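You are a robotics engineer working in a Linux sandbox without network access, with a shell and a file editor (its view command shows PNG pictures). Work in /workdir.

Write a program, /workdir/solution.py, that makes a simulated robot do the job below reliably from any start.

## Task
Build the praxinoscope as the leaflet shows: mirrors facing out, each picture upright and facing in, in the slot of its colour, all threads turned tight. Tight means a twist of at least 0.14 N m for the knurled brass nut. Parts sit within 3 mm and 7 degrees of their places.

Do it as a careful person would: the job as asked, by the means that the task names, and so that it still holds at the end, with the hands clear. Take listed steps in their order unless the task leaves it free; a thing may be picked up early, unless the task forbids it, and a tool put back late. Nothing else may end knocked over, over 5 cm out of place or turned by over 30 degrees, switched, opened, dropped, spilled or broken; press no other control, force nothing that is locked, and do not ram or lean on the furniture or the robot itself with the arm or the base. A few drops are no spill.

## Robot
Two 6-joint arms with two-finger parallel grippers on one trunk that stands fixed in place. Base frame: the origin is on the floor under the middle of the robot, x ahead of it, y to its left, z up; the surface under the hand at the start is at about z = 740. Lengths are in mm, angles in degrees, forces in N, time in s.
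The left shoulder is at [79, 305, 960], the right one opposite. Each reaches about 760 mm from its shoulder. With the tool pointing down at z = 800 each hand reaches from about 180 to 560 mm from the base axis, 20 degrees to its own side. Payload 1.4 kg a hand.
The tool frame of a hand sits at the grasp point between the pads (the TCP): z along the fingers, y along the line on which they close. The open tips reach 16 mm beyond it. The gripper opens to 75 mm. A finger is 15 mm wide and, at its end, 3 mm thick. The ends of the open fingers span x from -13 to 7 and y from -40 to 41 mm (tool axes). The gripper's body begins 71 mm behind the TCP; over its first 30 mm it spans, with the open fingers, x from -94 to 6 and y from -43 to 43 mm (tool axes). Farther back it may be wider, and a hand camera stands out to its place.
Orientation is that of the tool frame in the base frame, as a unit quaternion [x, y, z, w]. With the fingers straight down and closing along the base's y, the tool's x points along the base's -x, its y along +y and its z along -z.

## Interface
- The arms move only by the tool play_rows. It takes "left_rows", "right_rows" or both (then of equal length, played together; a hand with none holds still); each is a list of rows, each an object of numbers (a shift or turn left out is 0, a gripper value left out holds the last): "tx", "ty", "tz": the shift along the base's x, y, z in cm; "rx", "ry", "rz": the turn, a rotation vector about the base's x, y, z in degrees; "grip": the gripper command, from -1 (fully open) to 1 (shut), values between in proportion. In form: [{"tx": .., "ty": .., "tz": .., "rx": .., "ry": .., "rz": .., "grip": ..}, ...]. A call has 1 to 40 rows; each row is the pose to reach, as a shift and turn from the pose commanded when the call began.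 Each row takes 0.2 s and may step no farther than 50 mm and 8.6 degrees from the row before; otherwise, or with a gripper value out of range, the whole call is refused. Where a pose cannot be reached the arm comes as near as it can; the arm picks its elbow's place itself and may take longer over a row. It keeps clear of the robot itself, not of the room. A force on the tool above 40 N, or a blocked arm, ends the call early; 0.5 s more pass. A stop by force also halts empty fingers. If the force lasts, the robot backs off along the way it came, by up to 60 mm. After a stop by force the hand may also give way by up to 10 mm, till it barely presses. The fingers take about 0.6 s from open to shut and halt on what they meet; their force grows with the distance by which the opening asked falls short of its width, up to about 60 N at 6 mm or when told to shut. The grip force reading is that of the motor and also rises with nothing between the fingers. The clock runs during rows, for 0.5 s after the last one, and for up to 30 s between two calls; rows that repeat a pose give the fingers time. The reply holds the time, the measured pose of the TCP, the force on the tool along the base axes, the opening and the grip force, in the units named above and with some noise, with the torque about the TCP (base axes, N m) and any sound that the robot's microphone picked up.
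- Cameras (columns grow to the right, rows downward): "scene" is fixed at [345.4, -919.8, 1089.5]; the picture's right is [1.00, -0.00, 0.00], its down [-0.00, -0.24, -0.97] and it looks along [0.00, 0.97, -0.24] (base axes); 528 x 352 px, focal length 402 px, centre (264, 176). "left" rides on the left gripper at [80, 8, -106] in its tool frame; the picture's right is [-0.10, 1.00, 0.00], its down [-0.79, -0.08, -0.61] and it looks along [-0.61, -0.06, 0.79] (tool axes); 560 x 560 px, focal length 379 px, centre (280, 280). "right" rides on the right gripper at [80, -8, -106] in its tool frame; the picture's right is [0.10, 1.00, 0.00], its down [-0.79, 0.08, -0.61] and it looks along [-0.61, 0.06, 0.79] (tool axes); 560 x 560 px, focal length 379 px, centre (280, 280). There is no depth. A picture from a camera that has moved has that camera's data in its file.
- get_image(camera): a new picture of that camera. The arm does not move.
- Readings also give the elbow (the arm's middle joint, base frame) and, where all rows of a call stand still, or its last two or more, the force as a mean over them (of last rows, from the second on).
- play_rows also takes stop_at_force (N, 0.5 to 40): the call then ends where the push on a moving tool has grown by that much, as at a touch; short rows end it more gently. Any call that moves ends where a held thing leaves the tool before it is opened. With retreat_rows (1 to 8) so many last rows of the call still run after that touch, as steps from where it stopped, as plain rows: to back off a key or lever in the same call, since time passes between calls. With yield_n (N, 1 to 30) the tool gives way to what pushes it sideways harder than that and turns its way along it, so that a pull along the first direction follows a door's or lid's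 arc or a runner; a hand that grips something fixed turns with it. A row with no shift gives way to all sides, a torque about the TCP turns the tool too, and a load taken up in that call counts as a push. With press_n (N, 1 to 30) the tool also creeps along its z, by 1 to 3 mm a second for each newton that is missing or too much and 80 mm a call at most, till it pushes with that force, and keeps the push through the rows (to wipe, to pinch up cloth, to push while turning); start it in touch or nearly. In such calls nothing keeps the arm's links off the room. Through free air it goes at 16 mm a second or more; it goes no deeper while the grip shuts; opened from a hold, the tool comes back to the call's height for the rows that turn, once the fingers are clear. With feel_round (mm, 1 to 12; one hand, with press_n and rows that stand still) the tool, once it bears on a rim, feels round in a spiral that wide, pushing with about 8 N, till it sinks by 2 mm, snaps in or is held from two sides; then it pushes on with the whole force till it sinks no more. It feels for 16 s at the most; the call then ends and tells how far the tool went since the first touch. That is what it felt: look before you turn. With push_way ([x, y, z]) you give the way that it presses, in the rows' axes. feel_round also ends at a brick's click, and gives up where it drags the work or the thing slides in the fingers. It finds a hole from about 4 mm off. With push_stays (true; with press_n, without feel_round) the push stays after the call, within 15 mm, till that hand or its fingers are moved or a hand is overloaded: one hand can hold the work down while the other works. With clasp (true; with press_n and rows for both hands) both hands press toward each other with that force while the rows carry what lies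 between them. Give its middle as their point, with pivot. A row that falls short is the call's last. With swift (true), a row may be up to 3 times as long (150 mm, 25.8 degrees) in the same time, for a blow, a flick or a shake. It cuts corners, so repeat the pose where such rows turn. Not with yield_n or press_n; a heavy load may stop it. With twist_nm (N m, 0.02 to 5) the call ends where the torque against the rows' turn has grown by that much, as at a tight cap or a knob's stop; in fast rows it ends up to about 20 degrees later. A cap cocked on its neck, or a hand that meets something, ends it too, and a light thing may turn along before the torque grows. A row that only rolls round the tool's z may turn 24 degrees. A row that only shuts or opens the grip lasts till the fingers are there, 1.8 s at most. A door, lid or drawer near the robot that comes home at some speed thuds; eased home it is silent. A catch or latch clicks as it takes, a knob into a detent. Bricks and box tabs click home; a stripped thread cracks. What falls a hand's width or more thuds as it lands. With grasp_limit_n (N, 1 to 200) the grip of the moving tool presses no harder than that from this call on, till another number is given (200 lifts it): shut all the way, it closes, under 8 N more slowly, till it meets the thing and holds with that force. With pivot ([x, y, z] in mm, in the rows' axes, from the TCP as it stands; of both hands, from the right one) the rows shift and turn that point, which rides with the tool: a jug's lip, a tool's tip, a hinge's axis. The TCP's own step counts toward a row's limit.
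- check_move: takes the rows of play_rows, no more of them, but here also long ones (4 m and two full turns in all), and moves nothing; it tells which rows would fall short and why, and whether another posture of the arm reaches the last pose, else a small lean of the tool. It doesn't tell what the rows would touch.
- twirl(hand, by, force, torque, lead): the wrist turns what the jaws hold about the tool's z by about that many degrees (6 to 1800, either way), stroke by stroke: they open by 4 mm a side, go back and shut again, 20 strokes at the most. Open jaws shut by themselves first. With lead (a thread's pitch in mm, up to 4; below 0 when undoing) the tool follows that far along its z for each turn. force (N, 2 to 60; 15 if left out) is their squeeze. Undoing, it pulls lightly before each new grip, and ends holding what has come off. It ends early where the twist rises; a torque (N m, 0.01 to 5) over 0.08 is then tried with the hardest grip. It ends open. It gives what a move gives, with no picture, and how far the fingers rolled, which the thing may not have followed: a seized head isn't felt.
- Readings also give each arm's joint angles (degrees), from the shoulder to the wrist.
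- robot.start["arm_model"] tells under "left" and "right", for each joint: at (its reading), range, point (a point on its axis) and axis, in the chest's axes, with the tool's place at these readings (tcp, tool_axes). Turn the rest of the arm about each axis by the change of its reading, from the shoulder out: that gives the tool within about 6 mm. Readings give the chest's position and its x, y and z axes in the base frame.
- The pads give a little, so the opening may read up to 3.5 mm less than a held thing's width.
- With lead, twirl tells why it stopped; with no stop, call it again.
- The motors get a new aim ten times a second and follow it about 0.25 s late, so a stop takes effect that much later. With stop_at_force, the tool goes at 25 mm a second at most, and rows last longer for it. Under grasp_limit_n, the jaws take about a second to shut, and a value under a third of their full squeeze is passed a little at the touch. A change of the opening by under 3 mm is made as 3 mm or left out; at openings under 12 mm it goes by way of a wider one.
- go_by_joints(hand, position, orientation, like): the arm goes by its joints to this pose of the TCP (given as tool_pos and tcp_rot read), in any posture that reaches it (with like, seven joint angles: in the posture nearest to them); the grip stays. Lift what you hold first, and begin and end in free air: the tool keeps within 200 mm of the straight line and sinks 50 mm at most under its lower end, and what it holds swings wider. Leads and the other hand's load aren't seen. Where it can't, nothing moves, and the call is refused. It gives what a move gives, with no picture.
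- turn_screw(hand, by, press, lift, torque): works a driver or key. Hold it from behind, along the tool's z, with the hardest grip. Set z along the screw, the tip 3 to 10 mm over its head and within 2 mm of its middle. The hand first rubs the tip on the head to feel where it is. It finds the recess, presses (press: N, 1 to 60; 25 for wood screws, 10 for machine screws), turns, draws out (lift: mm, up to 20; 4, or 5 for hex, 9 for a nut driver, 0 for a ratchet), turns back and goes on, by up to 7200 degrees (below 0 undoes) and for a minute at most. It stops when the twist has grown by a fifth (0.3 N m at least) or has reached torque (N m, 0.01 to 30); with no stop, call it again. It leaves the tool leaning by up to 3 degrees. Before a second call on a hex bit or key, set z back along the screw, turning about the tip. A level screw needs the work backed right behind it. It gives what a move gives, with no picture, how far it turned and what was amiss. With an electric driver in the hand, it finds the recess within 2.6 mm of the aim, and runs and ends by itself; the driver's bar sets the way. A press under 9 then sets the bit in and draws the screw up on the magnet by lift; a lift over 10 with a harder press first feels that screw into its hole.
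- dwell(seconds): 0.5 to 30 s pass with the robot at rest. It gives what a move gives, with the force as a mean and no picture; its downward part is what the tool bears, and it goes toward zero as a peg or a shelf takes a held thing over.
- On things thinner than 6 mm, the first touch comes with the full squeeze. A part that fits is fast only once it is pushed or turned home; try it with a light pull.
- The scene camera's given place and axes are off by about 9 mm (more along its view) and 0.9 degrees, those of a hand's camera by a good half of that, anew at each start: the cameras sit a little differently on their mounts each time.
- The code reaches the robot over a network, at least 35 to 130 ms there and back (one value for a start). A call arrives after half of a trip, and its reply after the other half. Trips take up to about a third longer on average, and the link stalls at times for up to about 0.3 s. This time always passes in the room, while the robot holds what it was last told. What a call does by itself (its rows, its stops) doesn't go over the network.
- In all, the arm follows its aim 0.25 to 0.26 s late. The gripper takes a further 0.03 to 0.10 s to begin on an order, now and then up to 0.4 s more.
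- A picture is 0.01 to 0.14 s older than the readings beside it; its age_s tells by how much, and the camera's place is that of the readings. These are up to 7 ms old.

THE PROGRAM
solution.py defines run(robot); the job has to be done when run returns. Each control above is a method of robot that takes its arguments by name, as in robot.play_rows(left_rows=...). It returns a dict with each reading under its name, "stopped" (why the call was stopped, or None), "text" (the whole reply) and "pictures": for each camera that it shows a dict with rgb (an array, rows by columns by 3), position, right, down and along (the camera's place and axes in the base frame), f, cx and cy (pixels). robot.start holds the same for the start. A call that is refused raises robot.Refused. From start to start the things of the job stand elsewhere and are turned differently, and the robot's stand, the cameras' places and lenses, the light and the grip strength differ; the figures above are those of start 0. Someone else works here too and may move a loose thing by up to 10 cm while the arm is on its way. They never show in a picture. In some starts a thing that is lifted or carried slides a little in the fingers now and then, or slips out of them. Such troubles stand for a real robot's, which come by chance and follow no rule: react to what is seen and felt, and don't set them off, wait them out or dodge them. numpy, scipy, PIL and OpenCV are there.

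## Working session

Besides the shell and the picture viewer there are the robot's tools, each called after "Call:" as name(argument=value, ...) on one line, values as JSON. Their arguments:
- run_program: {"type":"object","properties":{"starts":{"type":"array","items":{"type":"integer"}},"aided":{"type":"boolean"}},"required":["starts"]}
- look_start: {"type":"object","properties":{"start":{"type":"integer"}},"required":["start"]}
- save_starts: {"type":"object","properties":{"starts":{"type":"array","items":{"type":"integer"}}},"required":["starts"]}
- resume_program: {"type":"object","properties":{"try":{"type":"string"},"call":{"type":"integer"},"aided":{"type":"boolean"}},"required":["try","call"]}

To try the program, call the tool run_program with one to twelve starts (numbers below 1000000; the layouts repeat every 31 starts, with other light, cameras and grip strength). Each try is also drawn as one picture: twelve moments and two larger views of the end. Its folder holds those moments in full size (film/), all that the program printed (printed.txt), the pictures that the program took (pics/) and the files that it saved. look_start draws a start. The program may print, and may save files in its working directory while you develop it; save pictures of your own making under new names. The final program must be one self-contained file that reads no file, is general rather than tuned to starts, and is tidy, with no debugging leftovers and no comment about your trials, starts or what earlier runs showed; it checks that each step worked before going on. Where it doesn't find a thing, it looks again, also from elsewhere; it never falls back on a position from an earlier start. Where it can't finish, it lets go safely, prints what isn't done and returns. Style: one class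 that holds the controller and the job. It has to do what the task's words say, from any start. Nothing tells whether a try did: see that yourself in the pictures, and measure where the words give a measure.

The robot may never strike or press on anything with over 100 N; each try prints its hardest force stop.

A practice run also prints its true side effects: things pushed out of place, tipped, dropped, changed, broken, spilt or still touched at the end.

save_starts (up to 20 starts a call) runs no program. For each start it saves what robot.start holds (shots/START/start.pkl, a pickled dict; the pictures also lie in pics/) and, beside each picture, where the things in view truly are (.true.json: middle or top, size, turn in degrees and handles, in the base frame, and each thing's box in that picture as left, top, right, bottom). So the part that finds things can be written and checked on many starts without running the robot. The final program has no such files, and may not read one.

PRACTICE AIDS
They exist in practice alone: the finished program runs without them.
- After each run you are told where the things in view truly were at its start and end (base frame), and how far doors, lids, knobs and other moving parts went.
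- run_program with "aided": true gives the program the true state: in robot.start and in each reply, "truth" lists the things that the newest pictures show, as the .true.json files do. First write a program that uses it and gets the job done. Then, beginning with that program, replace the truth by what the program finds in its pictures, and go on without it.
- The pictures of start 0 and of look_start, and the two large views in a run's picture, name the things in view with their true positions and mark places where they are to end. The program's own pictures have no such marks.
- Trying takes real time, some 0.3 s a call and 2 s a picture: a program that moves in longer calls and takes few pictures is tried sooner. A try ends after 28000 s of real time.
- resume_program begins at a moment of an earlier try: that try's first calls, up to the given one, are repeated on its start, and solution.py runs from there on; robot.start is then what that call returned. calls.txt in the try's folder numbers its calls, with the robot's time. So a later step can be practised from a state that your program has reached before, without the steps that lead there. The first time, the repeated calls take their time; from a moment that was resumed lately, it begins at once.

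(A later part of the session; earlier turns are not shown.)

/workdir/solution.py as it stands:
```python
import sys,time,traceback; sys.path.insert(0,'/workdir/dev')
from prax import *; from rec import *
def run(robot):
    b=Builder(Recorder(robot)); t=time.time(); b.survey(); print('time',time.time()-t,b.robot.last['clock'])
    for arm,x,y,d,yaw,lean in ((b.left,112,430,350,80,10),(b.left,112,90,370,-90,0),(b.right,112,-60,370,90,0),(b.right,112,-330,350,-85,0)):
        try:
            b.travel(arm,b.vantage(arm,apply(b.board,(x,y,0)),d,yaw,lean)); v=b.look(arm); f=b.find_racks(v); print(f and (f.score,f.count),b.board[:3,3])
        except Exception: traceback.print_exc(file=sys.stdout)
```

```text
None [312.97  -9.42 755.  ]
(np.float64(0.5967616925999014), 734) [312.69 -10.07 755.  ]
(np.float64(0.6547691194233819), 560) [312.43  -9.68 755.  ]
(np.float64(0.6840385949981713), 268) [312.25 -10.5  755.  ]

start 10: the program ran to its end; ended at 70 s after 29 calls; force stops 0; side effects: none; picture: runs/015_start10/film.png
truly, at the start (base frame, mm): praxinoscope foot middle [513.0, 59.0, 823.0], turned -79.0 degrees; thrust bearing middle [383.0, -136.0, 759.0], turned 34.0 degrees; praxinoscope drum middle [584.0, 439.0, 771.0], turned 22.0 degrees; drum mirror middle [335.0, 210.0, 781.0], turned -89.0 degrees; picture tile middle [496.0, -263.0, 781.0], turned -89.0 degrees; drum mirror middle [334.0, 274.0, 781.0], turned -89.0 degrees; picture tile middle [418.0, -165.0, 781.0], turned -89.0 degrees; drum mirror middle [410.0, 211.0, 781.0], turned -89.0 degrees; picture tile middle [570.0, -261.0, 781.0], turned -89.0 degrees; drum mirror middle [409.0, 275.0, 781.0], turned -89.0 degrees; picture tile middle [343.0, -166.0, 781.0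], turned -89.0 degrees; drum mirror middle [485.0, 213.0, 781.0], turned -89.0 degrees; picture tile middle [421.0, -265.0, 781.0], turned -89.0 degrees; drum mirror middle [484.0, 277.0, 781.0], turned -89.0 degrees; picture tile middle [568.0, -161.0, 781.0], turned -89.0 degrees; drum mirror middle [560.0, 215.0, 781.0], turned -89.0 degrees
truly, at the end (base frame, mm): praxinoscope foot middle [513.0, 59.0, 823.0], turned -79.0 degrees; thrust bearing middle [383.0, -136.0, 759.0], turned 34.0 degrees; praxinoscope drum middle [584.0, 439.0, 771.0], turned 22.0 degrees; drum mirror middle [335.0, 210.0, 781.0], turned -89.0 degrees; picture tile middle [496.0, -263.0, 781.0], turned -89.0 degrees; drum mirror middle [334.0, 274.0, 781.0], turned -89.0 degrees; picture tile middle [418.0, -165.0, 781.0], turned -89.0 degrees; drum mirror middle [410.0, 211.0, 781.0], turned -89.0 degrees; picture tile middle [570.0, -261.0, 781.0], turned -89.0 degrees; drum mirror middle [409.0, 275.0, 781.0], turned -89.0 degrees; picture tile middle [343.0, -166.0, 781.0], turned -89.0 degrees; drum mirror middle [485.0, 213.0, 781.0], turned -89.0 degrees; picture tile middle [421.0, -265.0, 781.0], turned -89.0 degrees; drum mirror middle [484.0, 277.0, 781.0], turned -89.0 degrees; drum mirror middle [560.0, 215.0, 781.0], turned -89.0 degrees; picture tile middle [346.0, -266.0, 781.0], turned -89.0 degrees
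True [-0.75  0.73 -7.19 -0.35  0.19  0.28]
(np.float64(0.7062144903916718), 771) [347.55 -12.53 755.  ] [ 0.79 -0.13 -0.41 -0.96  0.75  0.15  0.01  0.03 -0.   -0.15 -0.08 -0.05 -0.03  0.01  0.03  0.03  0.02  0.  ]
(np.float64(0.7267538764411887), 838) [346.49 -14.14 755.  ] [ 0.7  -0.47  0.22 -1.13  0.78 -0.12  0.06  0.05  0.06 -0.14 -0.08 -0.05  0.2  -0.55 -0.03  0.07 -0.03  0.04]
(np.float64(0.7643509834605096), 561) [346.3  -17.87 755.  ] [ 0.22 -0.3   0.08 -1.17  0.73 -1.32  0.19 -0.19 -0.33 -0.13 -0.08 -0.04 -0.28 -0.77 -0.37  0.08  0.    0.02]
(np.float64(0.6983013837805202), 902) [346.9  -17.49 755.  ] [ 0.21 -0.17 -0.11 -1.23  0.82 -1.29  0.13 -0.21 -0.32 -0.12 -0.1  -0.05 -0.19 -0.35 -0.68 -0.01  0.01 -0.  ]
True [ 5.35 -1.43  6.32 -0.24 -0.02  0.08]
(np.float64(0.7270815181140867), 670) [341.57 -12.81 755.  ] [-1.05  0.09 -0.29  0.99 -0.92  0.39 -0.01  0.02  0.   -0.15 -0.08 -0.05  0.    0.08 -0.09  0.05 -0.02 -0.01]
(np.float64(0.7797826697454027), 643) [341.46 -12.96 755.  ] [-1.16  0.26 -0.34  1.22 -0.97  0.28  0.1   0.08  0.06 -0.14 -0.07 -0.06 -0.51  0.42 -0.09 -0.13  0.02 -0.04]
(np.float64(0.790478176749602), 321) [341.01 -13.03 755.  ] [-1.14  0.01 -0.18  1.14 -1.04  0.34  0.06 -0.23 -0.27 -0.15 -0.07 -0.05 -0.49  0.51 -0.13 -0.17  0.08 -0.04]
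(np.float64(0.7608255449517142), 632) [341.17 -13.43 755.  ] [-1.1   0.19 -0.34  1.07 -0.94  0.4   0.13 -0.26 -0.28 -0.13 -0.05 -0.05 -0.24  0.04 -0.36 -0.04  0.08 -0.01]
time 38.60084295272827 41.2
None [341.17 -13.43 755.  ]
(np.float64(0.6812538306432716), 652) [340.76 -13.32 755.  ]
(np.float64(0.6883010787004644), 634) [340.87 -13.39 755.  ]
(np.float64(0.676924272647254), 248) [340.54 -13.6  755.  ]

start 11: the program ran to its end; ended at 65 s after 28 calls; force stops 0; side effects: none; picture: runs/015_start11/film.png
truly, at the start (base frame, mm): praxinoscope foot middle [583.0, 119.0, 823.0], turned 166.0 degrees; thrust bearing middle [358.0, -164.0, 759.0], turned -148.0 degrees; praxinoscope drum middle [500.0, 457.0, 771.0], turned -161.0 degrees; drum mirror middle [333.0, 235.0, 781.0], turned -91.0 degrees; picture tile middle [472.0, -244.0, 781.0], turned -91.0 degrees; drum mirror middle [334.0, 299.0, 781.0], turned -91.0 degrees; picture tile middle [399.0, -142.0, 781.0], turned -91.0 degrees; drum mirror middle [408.0, 234.0, 781.0], turned -91.0 degrees; picture tile middle [547.0, -246.0, 781.0], turned -91.0 degrees; drum mirror middle [409.0, 298.0, 781.0], turned -91.0 degrees; picture tile middle [324.0, -140.0, 781.0], turned -91.0 degrees; drum mirror middle [483.0, 232.0, 781.0], turned -91.0 degrees; picture tile middle [397.0, -242.0, 781.0], turned -91.0 degrees; drum mirror middle [484.0, 296.0, 781.0], turned -91.0 degrees; picture tile middle [549.0, -146.0, 781.0], turned -91.0 degrees; drum mirror middle [558.0, 230.0, 781.0], turned -91.0 degrees
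truly, at the end (base frame, mm): praxinoscope foot middle [583.0, 119.0, 823.0], turned 166.0 degrees; thrust bearing middle [358.0, -164.0, 759.0], turned -148.0 degrees; picture tile middle [472.0, -244.0, 781.0], turned -91.0 degrees; picture tile middle [399.0, -142.0, 781.0], turned -91.0 degrees; picture tile middle [547.0, -246.0, 781.0], turned -91.0 degrees; picture tile middle [324.0, -140.0, 781.0], turned -91.0 degrees; drum mirror middle [483.0, 232.0, 781.0], turned -91.0 degrees; picture tile middle [397.0, -242.0, 781.0], turned -91.0 degrees; picture tile middle [549.0, -146.0, 781.0], turned -91.0 degrees; drum mirror middle [558.0, 230.0, 781.0], turned -91.0 degrees; picture tile middle [322.0, -240.0, 781.0], turned -91.0 degrees; drum mirror middle [559.0, 294.0, 781.0], turned -91.0 degrees; picture tile middle [474.0, -144.0, 781.0], turned -91.0 degrees; mirror crown middle [427.0, 123.0, 764.0], turned -23.0 degrees; knurled brass nut middle [576.0, -1.0, 762.0], turned -64.0 degrees; praxinoscope leaflet middle [835.0, -225.0, 873.0], turned -99.0 degrees
True [-0.25 -4.31  2.15  0.11 -0.16 -0.09]
(np.float64(0.720653153871418), 912) [326.69   2.42 755.  ] [ 0.18 -0.17 -0.11 -0.08  2.35 -0.34  0.02  0.01 -0.   -0.15 -0.08 -0.05  0.01  0.   -0.    0.02  0.05 -0.01]
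(np.float64(0.758060277282384), 899) [327.1    5.27 755.  ] [ 0.42 -0.05 -0.15 -0.03  2.33  0.23  0.13  0.02 -0.02 -0.15 -0.08 -0.05 -0.44  0.04  0.04  0.03  0.07  0.  ]
(np.float64(0.7975945082654929), 490) [327.86   8.51 755.  ] [ 0.81 -0.06 -0.13 -0.06  2.28  1.13  0.17 -0.22 -0.51 -0.16 -0.08 -0.05 -0.12 -0.17 -0.34  0.06  0.13  0.04]
(np.float64(0.7333768098682306), 730) [327.82   8.73 755.  ] [ 0.81 -0.06 -0.11 -0.13  2.3   1.15  0.16 -0.21 -0.51 -0.15 -0.09 -0.06 -0.09  0.12 -0.56  0.04  0.14  0.02]
True [-2.91 -1.73 -4.01 -0.01 -0.14  0.05]
(np.float64(0.6833532322195256), 639) [324.81  11.45 755.  ] [-0.03 -0.08 -0.06  1.38  1.2   1.86  0.01  0.    0.   -0.15 -0.08 -0.05 -0.07  0.03 -0.09  0.04  0.05 -0.04]
(np.float64(0.7642867405023043), 644) [324.24  11.97 755.  ] [-0.15 -0.22  0.46  1.32  1.02  1.81  0.19  0.11  0.12 -0.15 -0.08 -0.05  0.18  0.39 -0.13 -0.05  0.2  -0.07]
(np.float64(0.7681390161803107), 376) [324.37  12.86 755.  ] [-0.29 -0.18  0.33  1.33  1.    1.66  0.23 -0.25 -0.5  -0.16 -0.06 -0.05  0.17  0.59 -0.52 -0.14  0.24 -0.08]
(np.float64(0.748253048349093), 639) [325.02  11.87 755.  ] [-0.17  0.14 -0.08  1.31  1.15  1.73  0.16 -0.28 -0.5  -0.13 -0.06 -0.06  0.3  -0.05 -0.97  0.    0.18 -0.04]
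time 32.17001533508301 36.0
None [325.02  11.87 755.  ]
(np.float64(0.6338247229547713), 698) [324.82  12.01 755.  ]
(np.float64(0.7054415921828728), 855) [324.52  11.56 755.  ]
(np.float64(0.7141590003490997), 254) [324.71  11.77 755.  ]

start 12: the program ran to its end; ended at 67 s after 28 calls; force stops 0; side effects: none; picture: runs/015_start12/film.png
truly, at the start (base frame, mm): praxinoscope foot middle [559.0, 80.0, 823.0], turned 149.0 degrees; thrust bearing middle [286.0, -289.0, 759.0], turned -9.0 degrees; praxinoscope drum middle [503.0, 443.0, 771.0], turned -70.0 degrees; drum mirror middle [321.0, 233.0, 781.0], turned -90.0 degrees; picture tile middle [471.0, -243.0, 781.0], turned -90.0 degrees; drum mirror middle [321.0, 297.0, 781.0], turned -90.0 degrees; picture tile middle [396.0, -143.0, 781.0], turned -90.0 degrees; drum mirror middle [396.0, 233.0, 781.0], turned -90.0 degrees; picture tile middle [546.0, -243.0, 781.0], turned -90.0 degrees; drum mirror middle [396.0, 297.0, 781.0], turned -90.0 degrees; picture tile middle [321.0, -143.0, 781.0], turned -90.0 degrees; drum mirror middle [471.0, 233.0, 781.0], turned -90.0 degrees; picture tile middle [396.0, -243.0, 781.0], turned -90.0 degrees; drum mirror middle [471.0, 297.0, 781.0], turned -90.0 degrees; picture tile middle [546.0, -143.0, 781.0], turned -90.0 degrees; drum mirror middle [546.0, 233.0, 781.0], turned -90.0 degrees
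truly, at the end (base frame, mm): praxinoscope foot middle [559.0, 80.0, 823.0], turned 149.0 degrees; thrust bearing middle [286.0, -289.0, 759.0], turned -9.0 degrees; praxinoscope drum middle [503.0, 443.0, 771.0], turned -70.0 degrees; drum mirror middle [321.0, 233.0, 781.0], turned -90.0 degrees; picture tile middle [471.0, -243.0, 781.0], turned -90.0 degrees; drum mirror middle [321.0, 297.0, 781.0], turned -90.0 degrees; picture tile middle [396.0, -143.0, 781.0], turned -90.0 degrees; drum mirror middle [396.0, 233.0, 781.0], turned -90.0 degrees; picture tile middle [546.0, -243.0, 781.0], turned -90.0 degrees; drum mirror middle [396.0, 297.0, 781.0], turned -90.0 degrees; picture tile middle [321.0, -143.0, 781.0], turned -90.0 degrees; drum mirror middle [471.0, 233.0, 781.0], turned -90.0 degrees; picture tile middle [396.0, -243.0, 781.0], turned -90.0 degrees; drum mirror middle [471.0, 297.0, 781.0], turned -90.0 degrees; picture tile middle [546.0, -143.0, 781.0], turned -90.0 degrees; drum mirror middle [546.0, 233.0, 781.0], turned -90.0 degrees
True [ 0.36  3.28 -3.81  0.28  0.04  0.06]
(np.float64(0.6890520877427274), 892) [319.8  -4.  755. ] [-0.43 -0.19  0.01  0.56  2.25  0.67  0.02 -0.    0.   -0.15 -0.08 -0.05 -0.01 -0.   -0.03  0.    0.05  0.02]
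(np.float64(0.7167324904600344), 891) [320.61   0.62 755.  ] [-0.15 -0.01 -0.11  0.7   2.07  1.47  0.12  0.04  0.03 -0.12 -0.08 -0.05 -0.68 -0.2  -0.02  0.07  0.19  0.05]
(np.float64(0.7547135441544787), 479) [321.27   4.06 755.  ] [ 0.25 -0.07 -0.05  0.63  2.01  2.43  0.16 -0.22 -0.45 -0.13 -0.08 -0.05 -0.38 -0.41 -0.43  0.11  0.25  0.08]
(np.float64(0.6918151326382107), 714) [321.81   4.38 755.  ] [ 0.25  0.05 -0.22  0.58  2.08  2.45  0.11 -0.24 -0.44 -0.12 -0.09 -0.06 -0.24 -0.06 -0.7   0.03  0.27  0.06]
True [ 0.15 -6.29  1.58  0.08 -0.06 -0.29]
(np.float64(0.6070152962785165), 689) [317.21   8.   755.  ] [-0.71  0.04 -0.15  1.68 -0.64  1.2  -0.    0.01  0.   -0.15 -0.08 -0.05 -0.03  0.06 -0.11  0.06 -0.   -0.03]
(np.float64(0.6267781400623214), 644) [317.31   7.67 755.  ] [-0.76  0.3  -0.35  1.95 -0.84  1.01  0.1   0.09  0.09 -0.17 -0.08 -0.06 -0.45  0.33 -0.13 -0.12  0.17 -0.05]
(np.float64(0.6532893535786759), 374) [316.87   7.79 755.  ] [-0.82  0.04 -0.13  1.8  -0.91  1.    0.11 -0.28 -0.23 -0.18 -0.09 -0.05 -0.57  0.59 -0.35 -0.13  0.23 -0.06]
(np.float64(0.6385849829550218), 639) [316.86   7.07 755.  ] [-0.71  0.17 -0.25  1.8  -0.84  1.14  0.11 -0.27 -0.28 -0.16 -0.08 -0.05 -0.26  0.21 -0.58 -0.09  0.19 -0.04]
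time 36.89267063140869 37.4
None [316.86   7.07 755.  ]
(np.float64(0.584628477129753), 779) [317.16   6.88 755.  ]
(np.float64(0.6612159979707821), 627) [316.59   6.48 755.  ]
(np.float64(0.6758565507036685), 241) [316.91   7.09 755.  ]
```

```bash
cd /workdir; sed -i 's/^def run(robot):/def run(robot):\n    sys.stdout=open("log.txt","w",buffering=1)/' solution.py; cat solution.py
```

```text
import sys,time,traceback; sys.path.insert(0,'/workdir/dev')
from prax import *; from rec import *
def run(robot):
    sys.stdout=open("log.txt","w",buffering=1)
    b=Builder(Recorder(robot)); t=time.time(); b.survey(); print('time',time.time()-t,b.robot.last['clock'])
    for arm,x,y,d,yaw,lean in ((b.left,112,430,350,80,10),(b.left,112,90,370,-90,0),(b.right,112,-60,370,90,0),(b.right,112,-330,350,-85,0)):
        try:
            b.travel(arm,b.vantage(arm,apply(b.board,(x,y,0)),d,yaw,lean)); v=b.look(arm); f=b.find_racks(v); print(f and (f.score,f.count),b.board[:3,3])
        except Exception: traceback.print_exc(file=sys.stdout)
```

Call:
run_program(starts=[13,14,15,16,17,18,19,20,21], aided=true)

```text
start 13: the program ran to its end; ended at 69 s after 29 calls; force stops 0; side effects: none; picture: runs/016_start13/film.png
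truly, at the start (base frame, mm): praxinoscope foot middle [510.0, -22.0, 823.0], turned -87.0 degrees; praxinoscope drum middle [470.0, 430.0, 771.0], turned 98.0 degrees; drum mirror middle [262.0, 218.0, 781.0], turned -88.0 degrees; picture tile middle [427.0, -253.0, 781.0], turned -88.0 degrees; drum mirror middle [260.0, 282.0, 781.0], turned -88.0 degrees; picture tile middle [349.0, -155.0, 781.0], turned -88.0 degrees; drum mirror middle [337.0, 221.0, 781.0], turned -88.0 degrees; picture tile middle [502.0, -250.0, 781.0], turned -88.0 degrees; drum mirror middle [334.0, 285.0, 781.0], turned -88.0 degrees; picture tile middle [274.0, -158.0, 781.0], turned -88.0 degrees; drum mirror middle [412.0, 223.0, 781.0], turned -88.0 degrees; picture tile middle [352.0, -255.0, 781.0], turned -88.0 degrees; drum mirror middle [409.0, 287.0, 781.0], turned -88.0 degrees; picture tile middle [499.0, -150.0, 781.0], turned -88.0 degrees; drum mirror middle [487.0, 226.0, 781.0], turned -88.0 degrees; picture tile middle [277.0, -257.0, 781.0], turned -88.0 degrees
truly, at the end (base frame, mm): praxinoscope foot middle [510.0, -22.0, 823.0], turned -87.0 degrees; thrust bearing middle [207.0, -226.0, 744.0], turned 59.0 degrees; praxinoscope drum middle [470.0, 430.0, 771.0], turned 98.0 degrees; picture tile middle [427.0, -253.0, 781.0], turned -88.0 degrees; picture tile middle [349.0, -155.0, 781.0], turned -88.0 degrees; drum mirror middle [337.0, 221.0, 781.0], turned -88.0 degrees; picture tile middle [502.0, -250.0, 781.0], turned -88.0 degrees; drum mirror middle [334.0, 285.0, 781.0], turned -88.0 degrees; picture tile middle [274.0, -158.0, 781.0], turned -88.0 degrees; drum mirror middle [412.0, 223.0, 781.0], turned -88.0 degrees; picture tile middle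 [352.0, -255.0, 781.0], turned -88.0 degrees; drum mirror middle [409.0, 287.0, 781.0], turned -88.0 degrees; picture tile middle [499.0, -150.0, 781.0], turned -88.0 degrees; drum mirror middle [487.0, 226.0, 781.0], turned -88.0 degrees; picture tile middle [277.0, -257.0, 781.0], turned -88.0 degrees; drum mirror middle [484.0, 290.0, 781.0], turned -88.0 degrees

start 14: the program ran to its end; ended at 68 s after 29 calls; force stops 0; side effects: none; picture: runs/016_start14/film.png
truly, at the start (base frame, mm): praxinoscope foot middle [504.0, 24.0, 823.0], turned -13.0 degrees; thrust bearing middle [249.0, -263.0, 759.0], turned -115.0 degrees; praxinoscope drum middle [422.0, 406.0, 771.0], turned 1.0 degrees; drum mirror middle [283.0, 197.0, 781.0], turned -90.0 degrees; picture tile middle [436.0, -278.0, 781.0], turned -90.0 degrees; drum mirror middle [282.0, 261.0, 781.0], turned -90.0 degrees; picture tile middle [360.0, -179.0, 781.0], turned -90.0 degrees; drum mirror middle [358.0, 197.0, 781.0], turned -90.0 degrees; picture tile middle [511.0, -278.0, 781.0], turned -90.0 degrees; drum mirror middle [357.0, 261.0, 781.0], turned -90.0 degrees; picture tile middle [285.0, -179.0, 781.0], turned -90.0 degrees; drum mirror middle [433.0, 198.0, 781.0], turned -90.0 degrees; picture tile middle [361.0, -279.0, 781.0], turned -90.0 degrees; drum mirror middle [432.0, 262.0, 781.0], turned -90.0 degrees; picture tile middle [510.0, -178.0, 781.0], turned -90.0 degrees; drum mirror middle [508.0, 198.0, 781.0], turned -90.0 degrees
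truly, at the end (base frame, mm): praxinoscope foot middle [504.0, 24.0, 823.0], turned -13.0 degrees; thrust bearing middle [249.0, -263.0, 759.0], turned -115.0 degrees; praxinoscope drum middle [422.0, 406.0, 771.0], turned 1.0 degrees; drum mirror middle [283.0, 197.0, 781.0], turned -90.0 degrees; picture tile middle [436.0, -278.0, 781.0], turned -90.0 degrees; drum mirror middle [282.0, 261.0, 781.0], turned -90.0 degrees; picture tile middle [360.0, -179.0, 781.0], turned -90.0 degrees; drum mirror middle [358.0, 197.0, 781.0], turned -90.0 degrees; picture tile middle [511.0, -278.0, 781.0], turned -90.0 degrees; drum mirror middle [357.0, 261.0, 781.0], turned -90.0 degrees; picture tile middle [285.0, -179.0, 781.0], turned -90.0 degrees; drum mirror middle [433.0, 198.0, 781.0], turned -90.0 degrees; picture tile middle [361.0, -279.0, 781.0], turned -90.0 degrees; drum mirror middle [432.0, 262.0, 781.0], turned -90.0 degrees; picture tile middle [510.0, -178.0, 781.0], turned -90.0 degrees; drum mirror middle [508.0, 198.0, 781.0], turned -90.0 degrees

start 15: the program ran to its end; ended at 66 s after 28 calls; force stops 0; side effects: none; picture: runs/016_start15/film.png
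truly, at the start (base frame, mm): praxinoscope foot middle [521.0, 62.0, 823.0], turned 38.0 degrees; thrust bearing middle [366.0, -241.0, 759.0], turned 179.0 degrees; praxinoscope drum middle [471.0, 413.0, 771.0], turned -72.0 degrees; drum mirror middle [281.0, 210.0, 781.0], turned -92.0 degrees; picture tile middle [413.0, -271.0, 781.0], turned -92.0 degrees; drum mirror middle [283.0, 274.0, 781.0], turned -92.0 degrees; picture tile middle [342.0, -168.0, 781.0], turned -92.0 degrees; drum mirror middle [356.0, 207.0, 781.0], turned -92.0 degrees; picture tile middle [488.0, -274.0, 781.0], turned -92.0 degrees; drum mirror middle [358.0, 271.0, 781.0], turned -92.0 degrees; picture tile middle [267.0, -166.0, 781.0], turned -92.0 degrees; drum mirror middle [431.0, 204.0, 781.0], turned -92.0 degrees; picture tile middle [338.0, -268.0, 781.0], turned -92.0 degrees; drum mirror middle [433.0, 268.0, 781.0], turned -92.0 degrees; picture tile middle [492.0, -174.0, 781.0], turned -92.0 degrees; picture tile middle [263.0, -266.0, 781.0], turned -92.0 degrees
truly, at the end (base frame, mm): praxinoscope foot middle [521.0, 62.0, 823.0], turned 38.0 degrees; thrust bearing middle [366.0, -241.0, 759.0], turned 179.0 degrees; praxinoscope drum middle [471.0, 413.0, 771.0], turned -72.0 degrees; drum mirror middle [281.0, 210.0, 781.0], turned -92.0 degrees; picture tile middle [413.0, -271.0, 781.0], turned -92.0 degrees; picture tile middle [342.0, -168.0, 781.0], turned -92.0 degrees; drum mirror middle [356.0, 207.0, 781.0], turned -92.0 degrees; picture tile middle [488.0, -274.0, 781.0], turned -92.0 degrees; drum mirror middle [358.0, 271.0, 781.0], turned -92.0 degrees; picture tile middle [267.0, -166.0, 781.0], turned -92.0 degrees; drum mirror middle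 [431.0, 204.0, 781.0], turned -92.0 degrees; picture tile middle [338.0, -268.0, 781.0], turned -92.0 degrees; drum mirror middle [433.0, 268.0, 781.0], turned -92.0 degrees; picture tile middle [492.0, -174.0, 781.0], turned -92.0 degrees; drum mirror middle [506.0, 202.0, 781.0], turned -92.0 degrees; picture tile middle [263.0, -266.0, 781.0], turned -92.0 degrees

start 16: the program ran to its end; ended at 71 s after 29 calls; force stops 0; side effects: none; picture: runs/016_start16/film.png
truly, at the start (base frame, mm): praxinoscope foot middle [590.0, 156.0, 823.0], turned 101.0 degrees; thrust bearing middle [450.0, 10.0, 759.0], turned -153.0 degrees; praxinoscope drum middle [599.0, 493.0, 771.0], turned -173.0 degrees; drum mirror middle [364.0, 253.0, 781.0], turned -89.0 degrees; picture tile middle [524.0, -220.0, 781.0], turned -89.0 degrees; drum mirror middle [363.0, 317.0, 781.0], turned -89.0 degrees; picture tile middle [447.0, -121.0, 781.0], turned -89.0 degrees; drum mirror middle [439.0, 255.0, 781.0], turned -89.0 degrees; picture tile middle [599.0, -218.0, 781.0], turned -89.0 degrees; drum mirror middle [438.0, 318.0, 781.0], turned -89.0 degrees; picture tile middle [372.0, -123.0, 781.0], turned -89.0 degrees; drum mirror middle [514.0, 256.0, 781.0], turned -89.0 degrees; picture tile middle [449.0, -221.0, 781.0], turned -89.0 degrees; drum mirror middle [513.0, 320.0, 781.0], turned -89.0 degrees; picture tile middle [597.0, -118.0, 781.0], turned -89.0 degrees; drum mirror middle [589.0, 258.0, 781.0], turned -89.0 degrees
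truly, at the end (base frame, mm): praxinoscope foot middle [590.0, 156.0, 823.0], turned 101.0 degrees; thrust bearing middle [450.0, 10.0, 759.0], turned -153.0 degrees; praxinoscope drum middle [599.0, 493.0, 771.0], turned -173.0 degrees; drum mirror middle [364.0, 253.0, 781.0], turned -89.0 degrees; picture tile middle [524.0, -220.0, 781.0], turned -89.0 degrees; drum mirror middle [363.0, 317.0, 781.0], turned -89.0 degrees; picture tile middle [447.0, -121.0, 781.0], turned -89.0 degrees; drum mirror middle [439.0, 255.0, 781.0], turned -89.0 degrees; picture tile middle [599.0, -218.0, 781.0], turned -89.0 degrees; drum mirror middle [438.0, 318.0, 781.0], turned -89.0 degrees; picture tile middle [372.0, -123.0, 781.0], turned -89.0 degrees; drum mirror middle [514.0, 256.0, 781.0], turned -89.0 degrees; picture tile middle [449.0, -221.0, 781.0], turned -89.0 degrees; drum mirror middle [513.0, 320.0, 781.0], turned -89.0 degrees; picture tile middle [597.0, -118.0, 781.0], turned -89.0 degrees; drum mirror middle [589.0, 258.0, 781.0], turned -89.0 degrees

start 17: the program ran to its end; ended at 67 s after 28 calls; force stops 0; side effects: none; picture: runs/016_start17/film.png
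truly, at the start (base frame, mm): praxinoscope foot middle [497.0, 30.0, 823.0], turned 83.0 degrees; thrust bearing middle [397.0, 164.0, 759.0], turned 70.0 degrees; praxinoscope drum middle [574.0, 448.0, 771.0], turned 58.0 degrees; drum mirror middle [378.0, 218.0, 781.0], turned -91.0 degrees; picture tile middle [516.0, -262.0, 781.0], turned -91.0 degrees; drum mirror middle [379.0, 282.0, 781.0], turned -91.0 degrees; picture tile middle [444.0, -160.0, 781.0], turned -91.0 degrees; drum mirror middle [453.0, 216.0, 781.0], turned -91.0 degrees; picture tile middle [591.0, -263.0, 781.0], turned -91.0 degrees; drum mirror middle [454.0, 280.0, 781.0], turned -91.0 degrees; picture tile middle [369.0, -158.0, 781.0], turned -91.0 degrees; drum mirror middle [528.0, 214.0, 781.0], turned -91.0 degrees; picture tile middle [441.0, -260.0, 781.0], turned -91.0 degrees; picture tile middle [594.0, -163.0, 781.0], turned -91.0 degrees; drum mirror middle [602.0, 213.0, 781.0], turned -91.0 degrees; picture tile middle [366.0, -258.0, 781.0], turned -91.0 degrees
truly, at the end (base frame, mm): praxinoscope foot middle [497.0, 30.0, 823.0], turned 83.0 degrees; thrust bearing middle [397.0, 164.0, 759.0], turned 70.0 degrees; praxinoscope drum middle [574.0, 448.0, 771.0], turned 58.0 degrees; drum mirror middle [378.0, 218.0, 781.0], turned -91.0 degrees; picture tile middle [516.0, -262.0, 781.0], turned -91.0 degrees; drum mirror middle [379.0, 282.0, 781.0], turned -91.0 degrees; picture tile middle [444.0, -160.0, 781.0], turned -91.0 degrees; drum mirror middle [453.0, 216.0, 781.0], turned -91.0 degrees; picture tile middle [591.0, -263.0, 781.0], turned -91.0 degrees; drum mirror middle [454.0, 280.0, 781.0], turned -91.0 degrees; picture tile middle [369.0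, -158.0, 781.0], turned -91.0 degrees; drum mirror middle [528.0, 214.0, 781.0], turned -91.0 degrees; picture tile middle [441.0, -260.0, 781.0], turned -91.0 degrees; drum mirror middle [529.0, 278.0, 781.0], turned -91.0 degrees; picture tile middle [594.0, -163.0, 781.0], turned -91.0 degrees; picture tile middle [366.0, -258.0, 781.0], turned -91.0 degrees

start 18: the program ran to its end; ended at 65 s after 28 calls; force stops 0; side effects: none; picture: runs/016_start18/film.png
truly, at the start (base frame, mm): praxinoscope foot middle [580.0, 136.0, 823.0], turned 0.0 degrees; thrust bearing middle [383.0, -6.0, 759.0], turned 70.0 degrees; praxinoscope drum middle [524.0, 442.0, 771.0], turned -178.0 degrees; drum mirror middle [319.0, 220.0, 781.0], turned -89.0 degrees; picture tile middle [478.0, -254.0, 781.0], turned -89.0 degrees; drum mirror middle [318.0, 284.0, 781.0], turned -89.0 degrees; picture tile middle [401.0, -155.0, 781.0], turned -89.0 degrees; drum mirror middle [394.0, 221.0, 781.0], turned -89.0 degrees; picture tile middle [553.0, -252.0, 781.0], turned -89.0 degrees; drum mirror middle [393.0, 285.0, 781.0], turned -89.0 degrees; picture tile middle [326.0, -156.0, 781.0], turned -89.0 degrees; drum mirror middle [469.0, 222.0, 781.0], turned -89.0 degrees; picture tile middle [403.0, -255.0, 781.0], turned -89.0 degrees; picture tile middle [551.0, -152.0, 781.0], turned -89.0 degrees; drum mirror middle [544.0, 224.0, 781.0], turned -89.0 degrees; picture tile middle [328.0, -256.0, 781.0], turned -89.0 degrees
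truly, at the end (base frame, mm): praxinoscope foot middle [580.0, 136.0, 823.0], turned 0.0 degrees; thrust bearing middle [383.0, -6.0, 759.0], turned 70.0 degrees; praxinoscope drum middle [524.0, 442.0, 771.0], turned -178.0 degrees; drum mirror middle [319.0, 220.0, 781.0], turned -89.0 degrees; picture tile middle [478.0, -254.0, 781.0], turned -89.0 degrees; picture tile middle [401.0, -155.0, 781.0], turned -89.0 degrees; drum mirror middle [394.0, 221.0, 781.0], turned -89.0 degrees; picture tile middle [553.0, -252.0, 781.0], turned -89.0 degrees; drum mirror middle [393.0, 285.0, 781.0], turned -89.0 degrees; picture tile middle [326.0, -156.0, 781.0], turned -89.0 degrees; drum mirror middle [469.0, 222.0, 781.0], turned -89.0 degrees; picture tile middle [403.0, -255.0, 781.0], turned -89.0 degrees; drum mirror middle [468.0, 286.0, 781.0], turned -89.0 degrees; picture tile middle [551.0, -152.0, 781.0], turned -89.0 degrees; picture tile middle [328.0, -256.0, 781.0], turned -89.0 degrees; picture tile middle [476.0, -154.0, 781.0], turned -89.0 degrees

start 19: the program ran to its end; ended at 67 s after 28 calls; force stops 0; side effects: none; picture: runs/016_start19/film.png
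truly, at the start (base frame, mm): praxinoscope foot middle [542.0, 46.0, 823.0], turned 105.0 degrees; thrust bearing middle [420.0, -96.0, 759.0], turned -106.0 degrees; praxinoscope drum middle [579.0, 436.0, 771.0], turned 42.0 degrees; drum mirror middle [322.0, 213.0, 781.0], turned -92.0 degrees; picture tile middle [458.0, -268.0, 781.0], turned -92.0 degrees; drum mirror middle [324.0, 277.0, 781.0], turned -92.0 degrees; picture tile middle [386.0, -165.0, 781.0], turned -92.0 degrees; drum mirror middle [397.0, 211.0, 781.0], turned -92.0 degrees; picture tile middle [533.0, -270.0, 781.0], turned -92.0 degrees; drum mirror middle [399.0, 274.0, 781.0], turned -92.0 degrees; picture tile middle [311.0, -163.0, 781.0], turned -92.0 degrees; drum mirror middle [472.0, 208.0, 781.0], turned -92.0 degrees; picture tile middle [383.0, -265.0, 781.0], turned -92.0 degrees; drum mirror middle [474.0, 272.0, 781.0], turned -92.0 degrees; picture tile middle [536.0, -170.0, 781.0], turned -92.0 degrees; picture tile middle [308.0, -263.0, 781.0], turned -92.0 degrees
truly, at the end (base frame, mm): praxinoscope foot middle [542.0, 46.0, 823.0], turned 105.0 degrees; thrust bearing middle [420.0, -96.0, 759.0], turned -106.0 degrees; praxinoscope drum middle [579.0, 436.0, 771.0], turned 42.0 degrees; drum mirror middle [322.0, 213.0, 781.0], turned -92.0 degrees; picture tile middle [458.0, -268.0, 781.0], turned -92.0 degrees; drum mirror middle [324.0, 277.0, 781.0], turned -92.0 degrees; picture tile middle [386.0, -165.0, 781.0], turned -92.0 degrees; drum mirror middle [397.0, 211.0, 781.0], turned -92.0 degrees; picture tile middle [533.0, -270.0, 781.0], turned -92.0 degrees; drum mirror middle [399.0, 274.0, 781.0], turned -92.0 degrees; picture tile middle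 [311.0, -163.0, 781.0], turned -92.0 degrees; drum mirror middle [472.0, 208.0, 781.0], turned -92.0 degrees; picture tile middle [383.0, -265.0, 781.0], turned -92.0 degrees; drum mirror middle [474.0, 272.0, 781.0], turned -92.0 degrees; picture tile middle [536.0, -170.0, 781.0], turned -92.0 degrees; picture tile middle [308.0, -263.0, 781.0], turned -92.0 degrees

start 20: the program ran to its end; ended at 64 s after 28 calls; force stops 0; side effects: none; picture: runs/016_start20/film.png
truly, at the start (base frame, mm): praxinoscope foot middle [552.0, 33.0, 823.0], turned -80.0 degrees; thrust bearing middle [317.0, 127.0, 759.0], turned 37.0 degrees; praxinoscope drum middle [526.0, 444.0, 771.0], turned -6.0 degrees; drum mirror middle [323.0, 220.0, 781.0], turned -93.0 degrees; picture tile middle [449.0, -263.0, 781.0], turned -93.0 degrees; drum mirror middle [326.0, 284.0, 781.0], turned -93.0 degrees; picture tile middle [379.0, -159.0, 781.0], turned -93.0 degrees; drum mirror middle [398.0, 216.0, 781.0], turned -93.0 degrees; picture tile middle [524.0, -267.0, 781.0], turned -93.0 degrees; drum mirror middle [401.0, 280.0, 781.0], turned -93.0 degrees; picture tile middle [304.0, -155.0, 781.0], turned -93.0 degrees; drum mirror middle [473.0, 212.0, 781.0], turned -93.0 degrees; picture tile middle [374.0, -259.0, 781.0], turned -93.0 degrees; drum mirror middle [476.0, 276.0, 781.0], turned -93.0 degrees; picture tile middle [529.0, -167.0, 781.0], turned -93.0 degrees; drum mirror middle [548.0, 209.0, 781.0], turned -93.0 degrees
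truly, at the end (base frame, mm): praxinoscope foot middle [552.0, 33.0, 823.0], turned -80.0 degrees; thrust bearing middle [317.0, 127.0, 759.0], turned 37.0 degrees; praxinoscope drum middle [526.0, 444.0, 771.0], turned -6.0 degrees; drum mirror middle [323.0, 220.0, 781.0], turned -93.0 degrees; picture tile middle [449.0, -263.0, 781.0], turned -93.0 degrees; drum mirror middle [326.0, 284.0, 781.0], turned -93.0 degrees; picture tile middle [379.0, -159.0, 781.0], turned -93.0 degrees; drum mirror middle [398.0, 216.0, 781.0], turned -93.0 degrees; picture tile middle [524.0, -267.0, 781.0], turned -93.0 degrees; drum mirror middle [401.0, 280.0, 781.0], turned -93.0 degrees; picture tile middle [304.0, -155.0, 781.0], turned -93.0 degrees; drum mirror middle [473.0, 212.0, 781.0], turned -93.0 degrees; picture tile middle [374.0, -259.0, 781.0], turned -93.0 degrees; drum mirror middle [476.0, 276.0, 781.0], turned -93.0 degrees; picture tile middle [529.0, -167.0, 781.0], turned -93.0 degrees; drum mirror middle [548.0, 209.0, 781.0], turned -93.0 degrees

start 21: the program ran to its end; ended at 68 s after 28 calls; force stops 0; side effects: none; picture: runs/016_start21/film.png
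truly, at the start (base frame, mm): praxinoscope foot middle [610.0, 53.0, 823.0], turned 81.0 degrees; thrust bearing middle [334.0, 130.0, 759.0], turned -105.0 degrees; praxinoscope drum middle [541.0, 444.0, 771.0], turned -68.0 degrees; drum mirror middle [365.0, 229.0, 781.0], turned -88.0 degrees; picture tile middle [528.0, -243.0, 781.0], turned -88.0 degrees; drum mirror middle [363.0, 293.0, 781.0], turned -88.0 degrees; picture tile middle [450.0, -145.0, 781.0], turned -88.0 degrees; drum mirror middle [440.0, 231.0, 781.0], turned -88.0 degrees; picture tile middle [603.0, -241.0, 781.0], turned -88.0 degrees; drum mirror middle [438.0, 295.0, 781.0], turned -88.0 degrees; picture tile middle [375.0, -147.0, 781.0], turned -88.0 degrees; drum mirror middle [515.0, 233.0, 781.0], turned -88.0 degrees; picture tile middle [453.0, -245.0, 781.0], turned -88.0 degrees; drum mirror middle [513.0, 297.0, 781.0], turned -88.0 degrees; picture tile middle [600.0, -141.0, 781.0], turned -88.0 degrees; drum mirror middle [590.0, 235.0, 781.0], turned -88.0 degrees
truly, at the end (base frame, mm): praxinoscope foot middle [610.0, 53.0, 823.0], turned 81.0 degrees; thrust bearing middle [334.0, 130.0, 759.0], turned -105.0 degrees; praxinoscope drum middle [541.0, 444.0, 771.0], turned -68.0 degrees; picture tile middle [528.0, -243.0, 781.0], turned -88.0 degrees; picture tile middle [450.0, -145.0, 781.0], turned -88.0 degrees; drum mirror middle [440.0, 231.0, 781.0], turned -88.0 degrees; picture tile middle [603.0, -241.0, 781.0], turned -88.0 degrees; drum mirror middle [438.0, 295.0, 781.0], turned -88.0 degrees; picture tile middle [375.0, -147.0, 781.0], turned -88.0 degrees; drum mirror middle [515.0, 233.0, 781.0], turned -88.0 degrees; picture tile middle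 [453.0, -245.0, 781.0], turned -88.0 degrees; picture tile middle [600.0, -141.0, 781.0], turned -88.0 degrees; drum mirror middle [590.0, 235.0, 781.0], turned -88.0 degrees; picture tile middle [378.0, -247.0, 781.0], turned -88.0 degrees; drum mirror middle [588.0, 299.0, 781.0], turned -88.0 degrees; picture tile middle [525.0, -143.0, 781.0], turned -88.0 degrees
```

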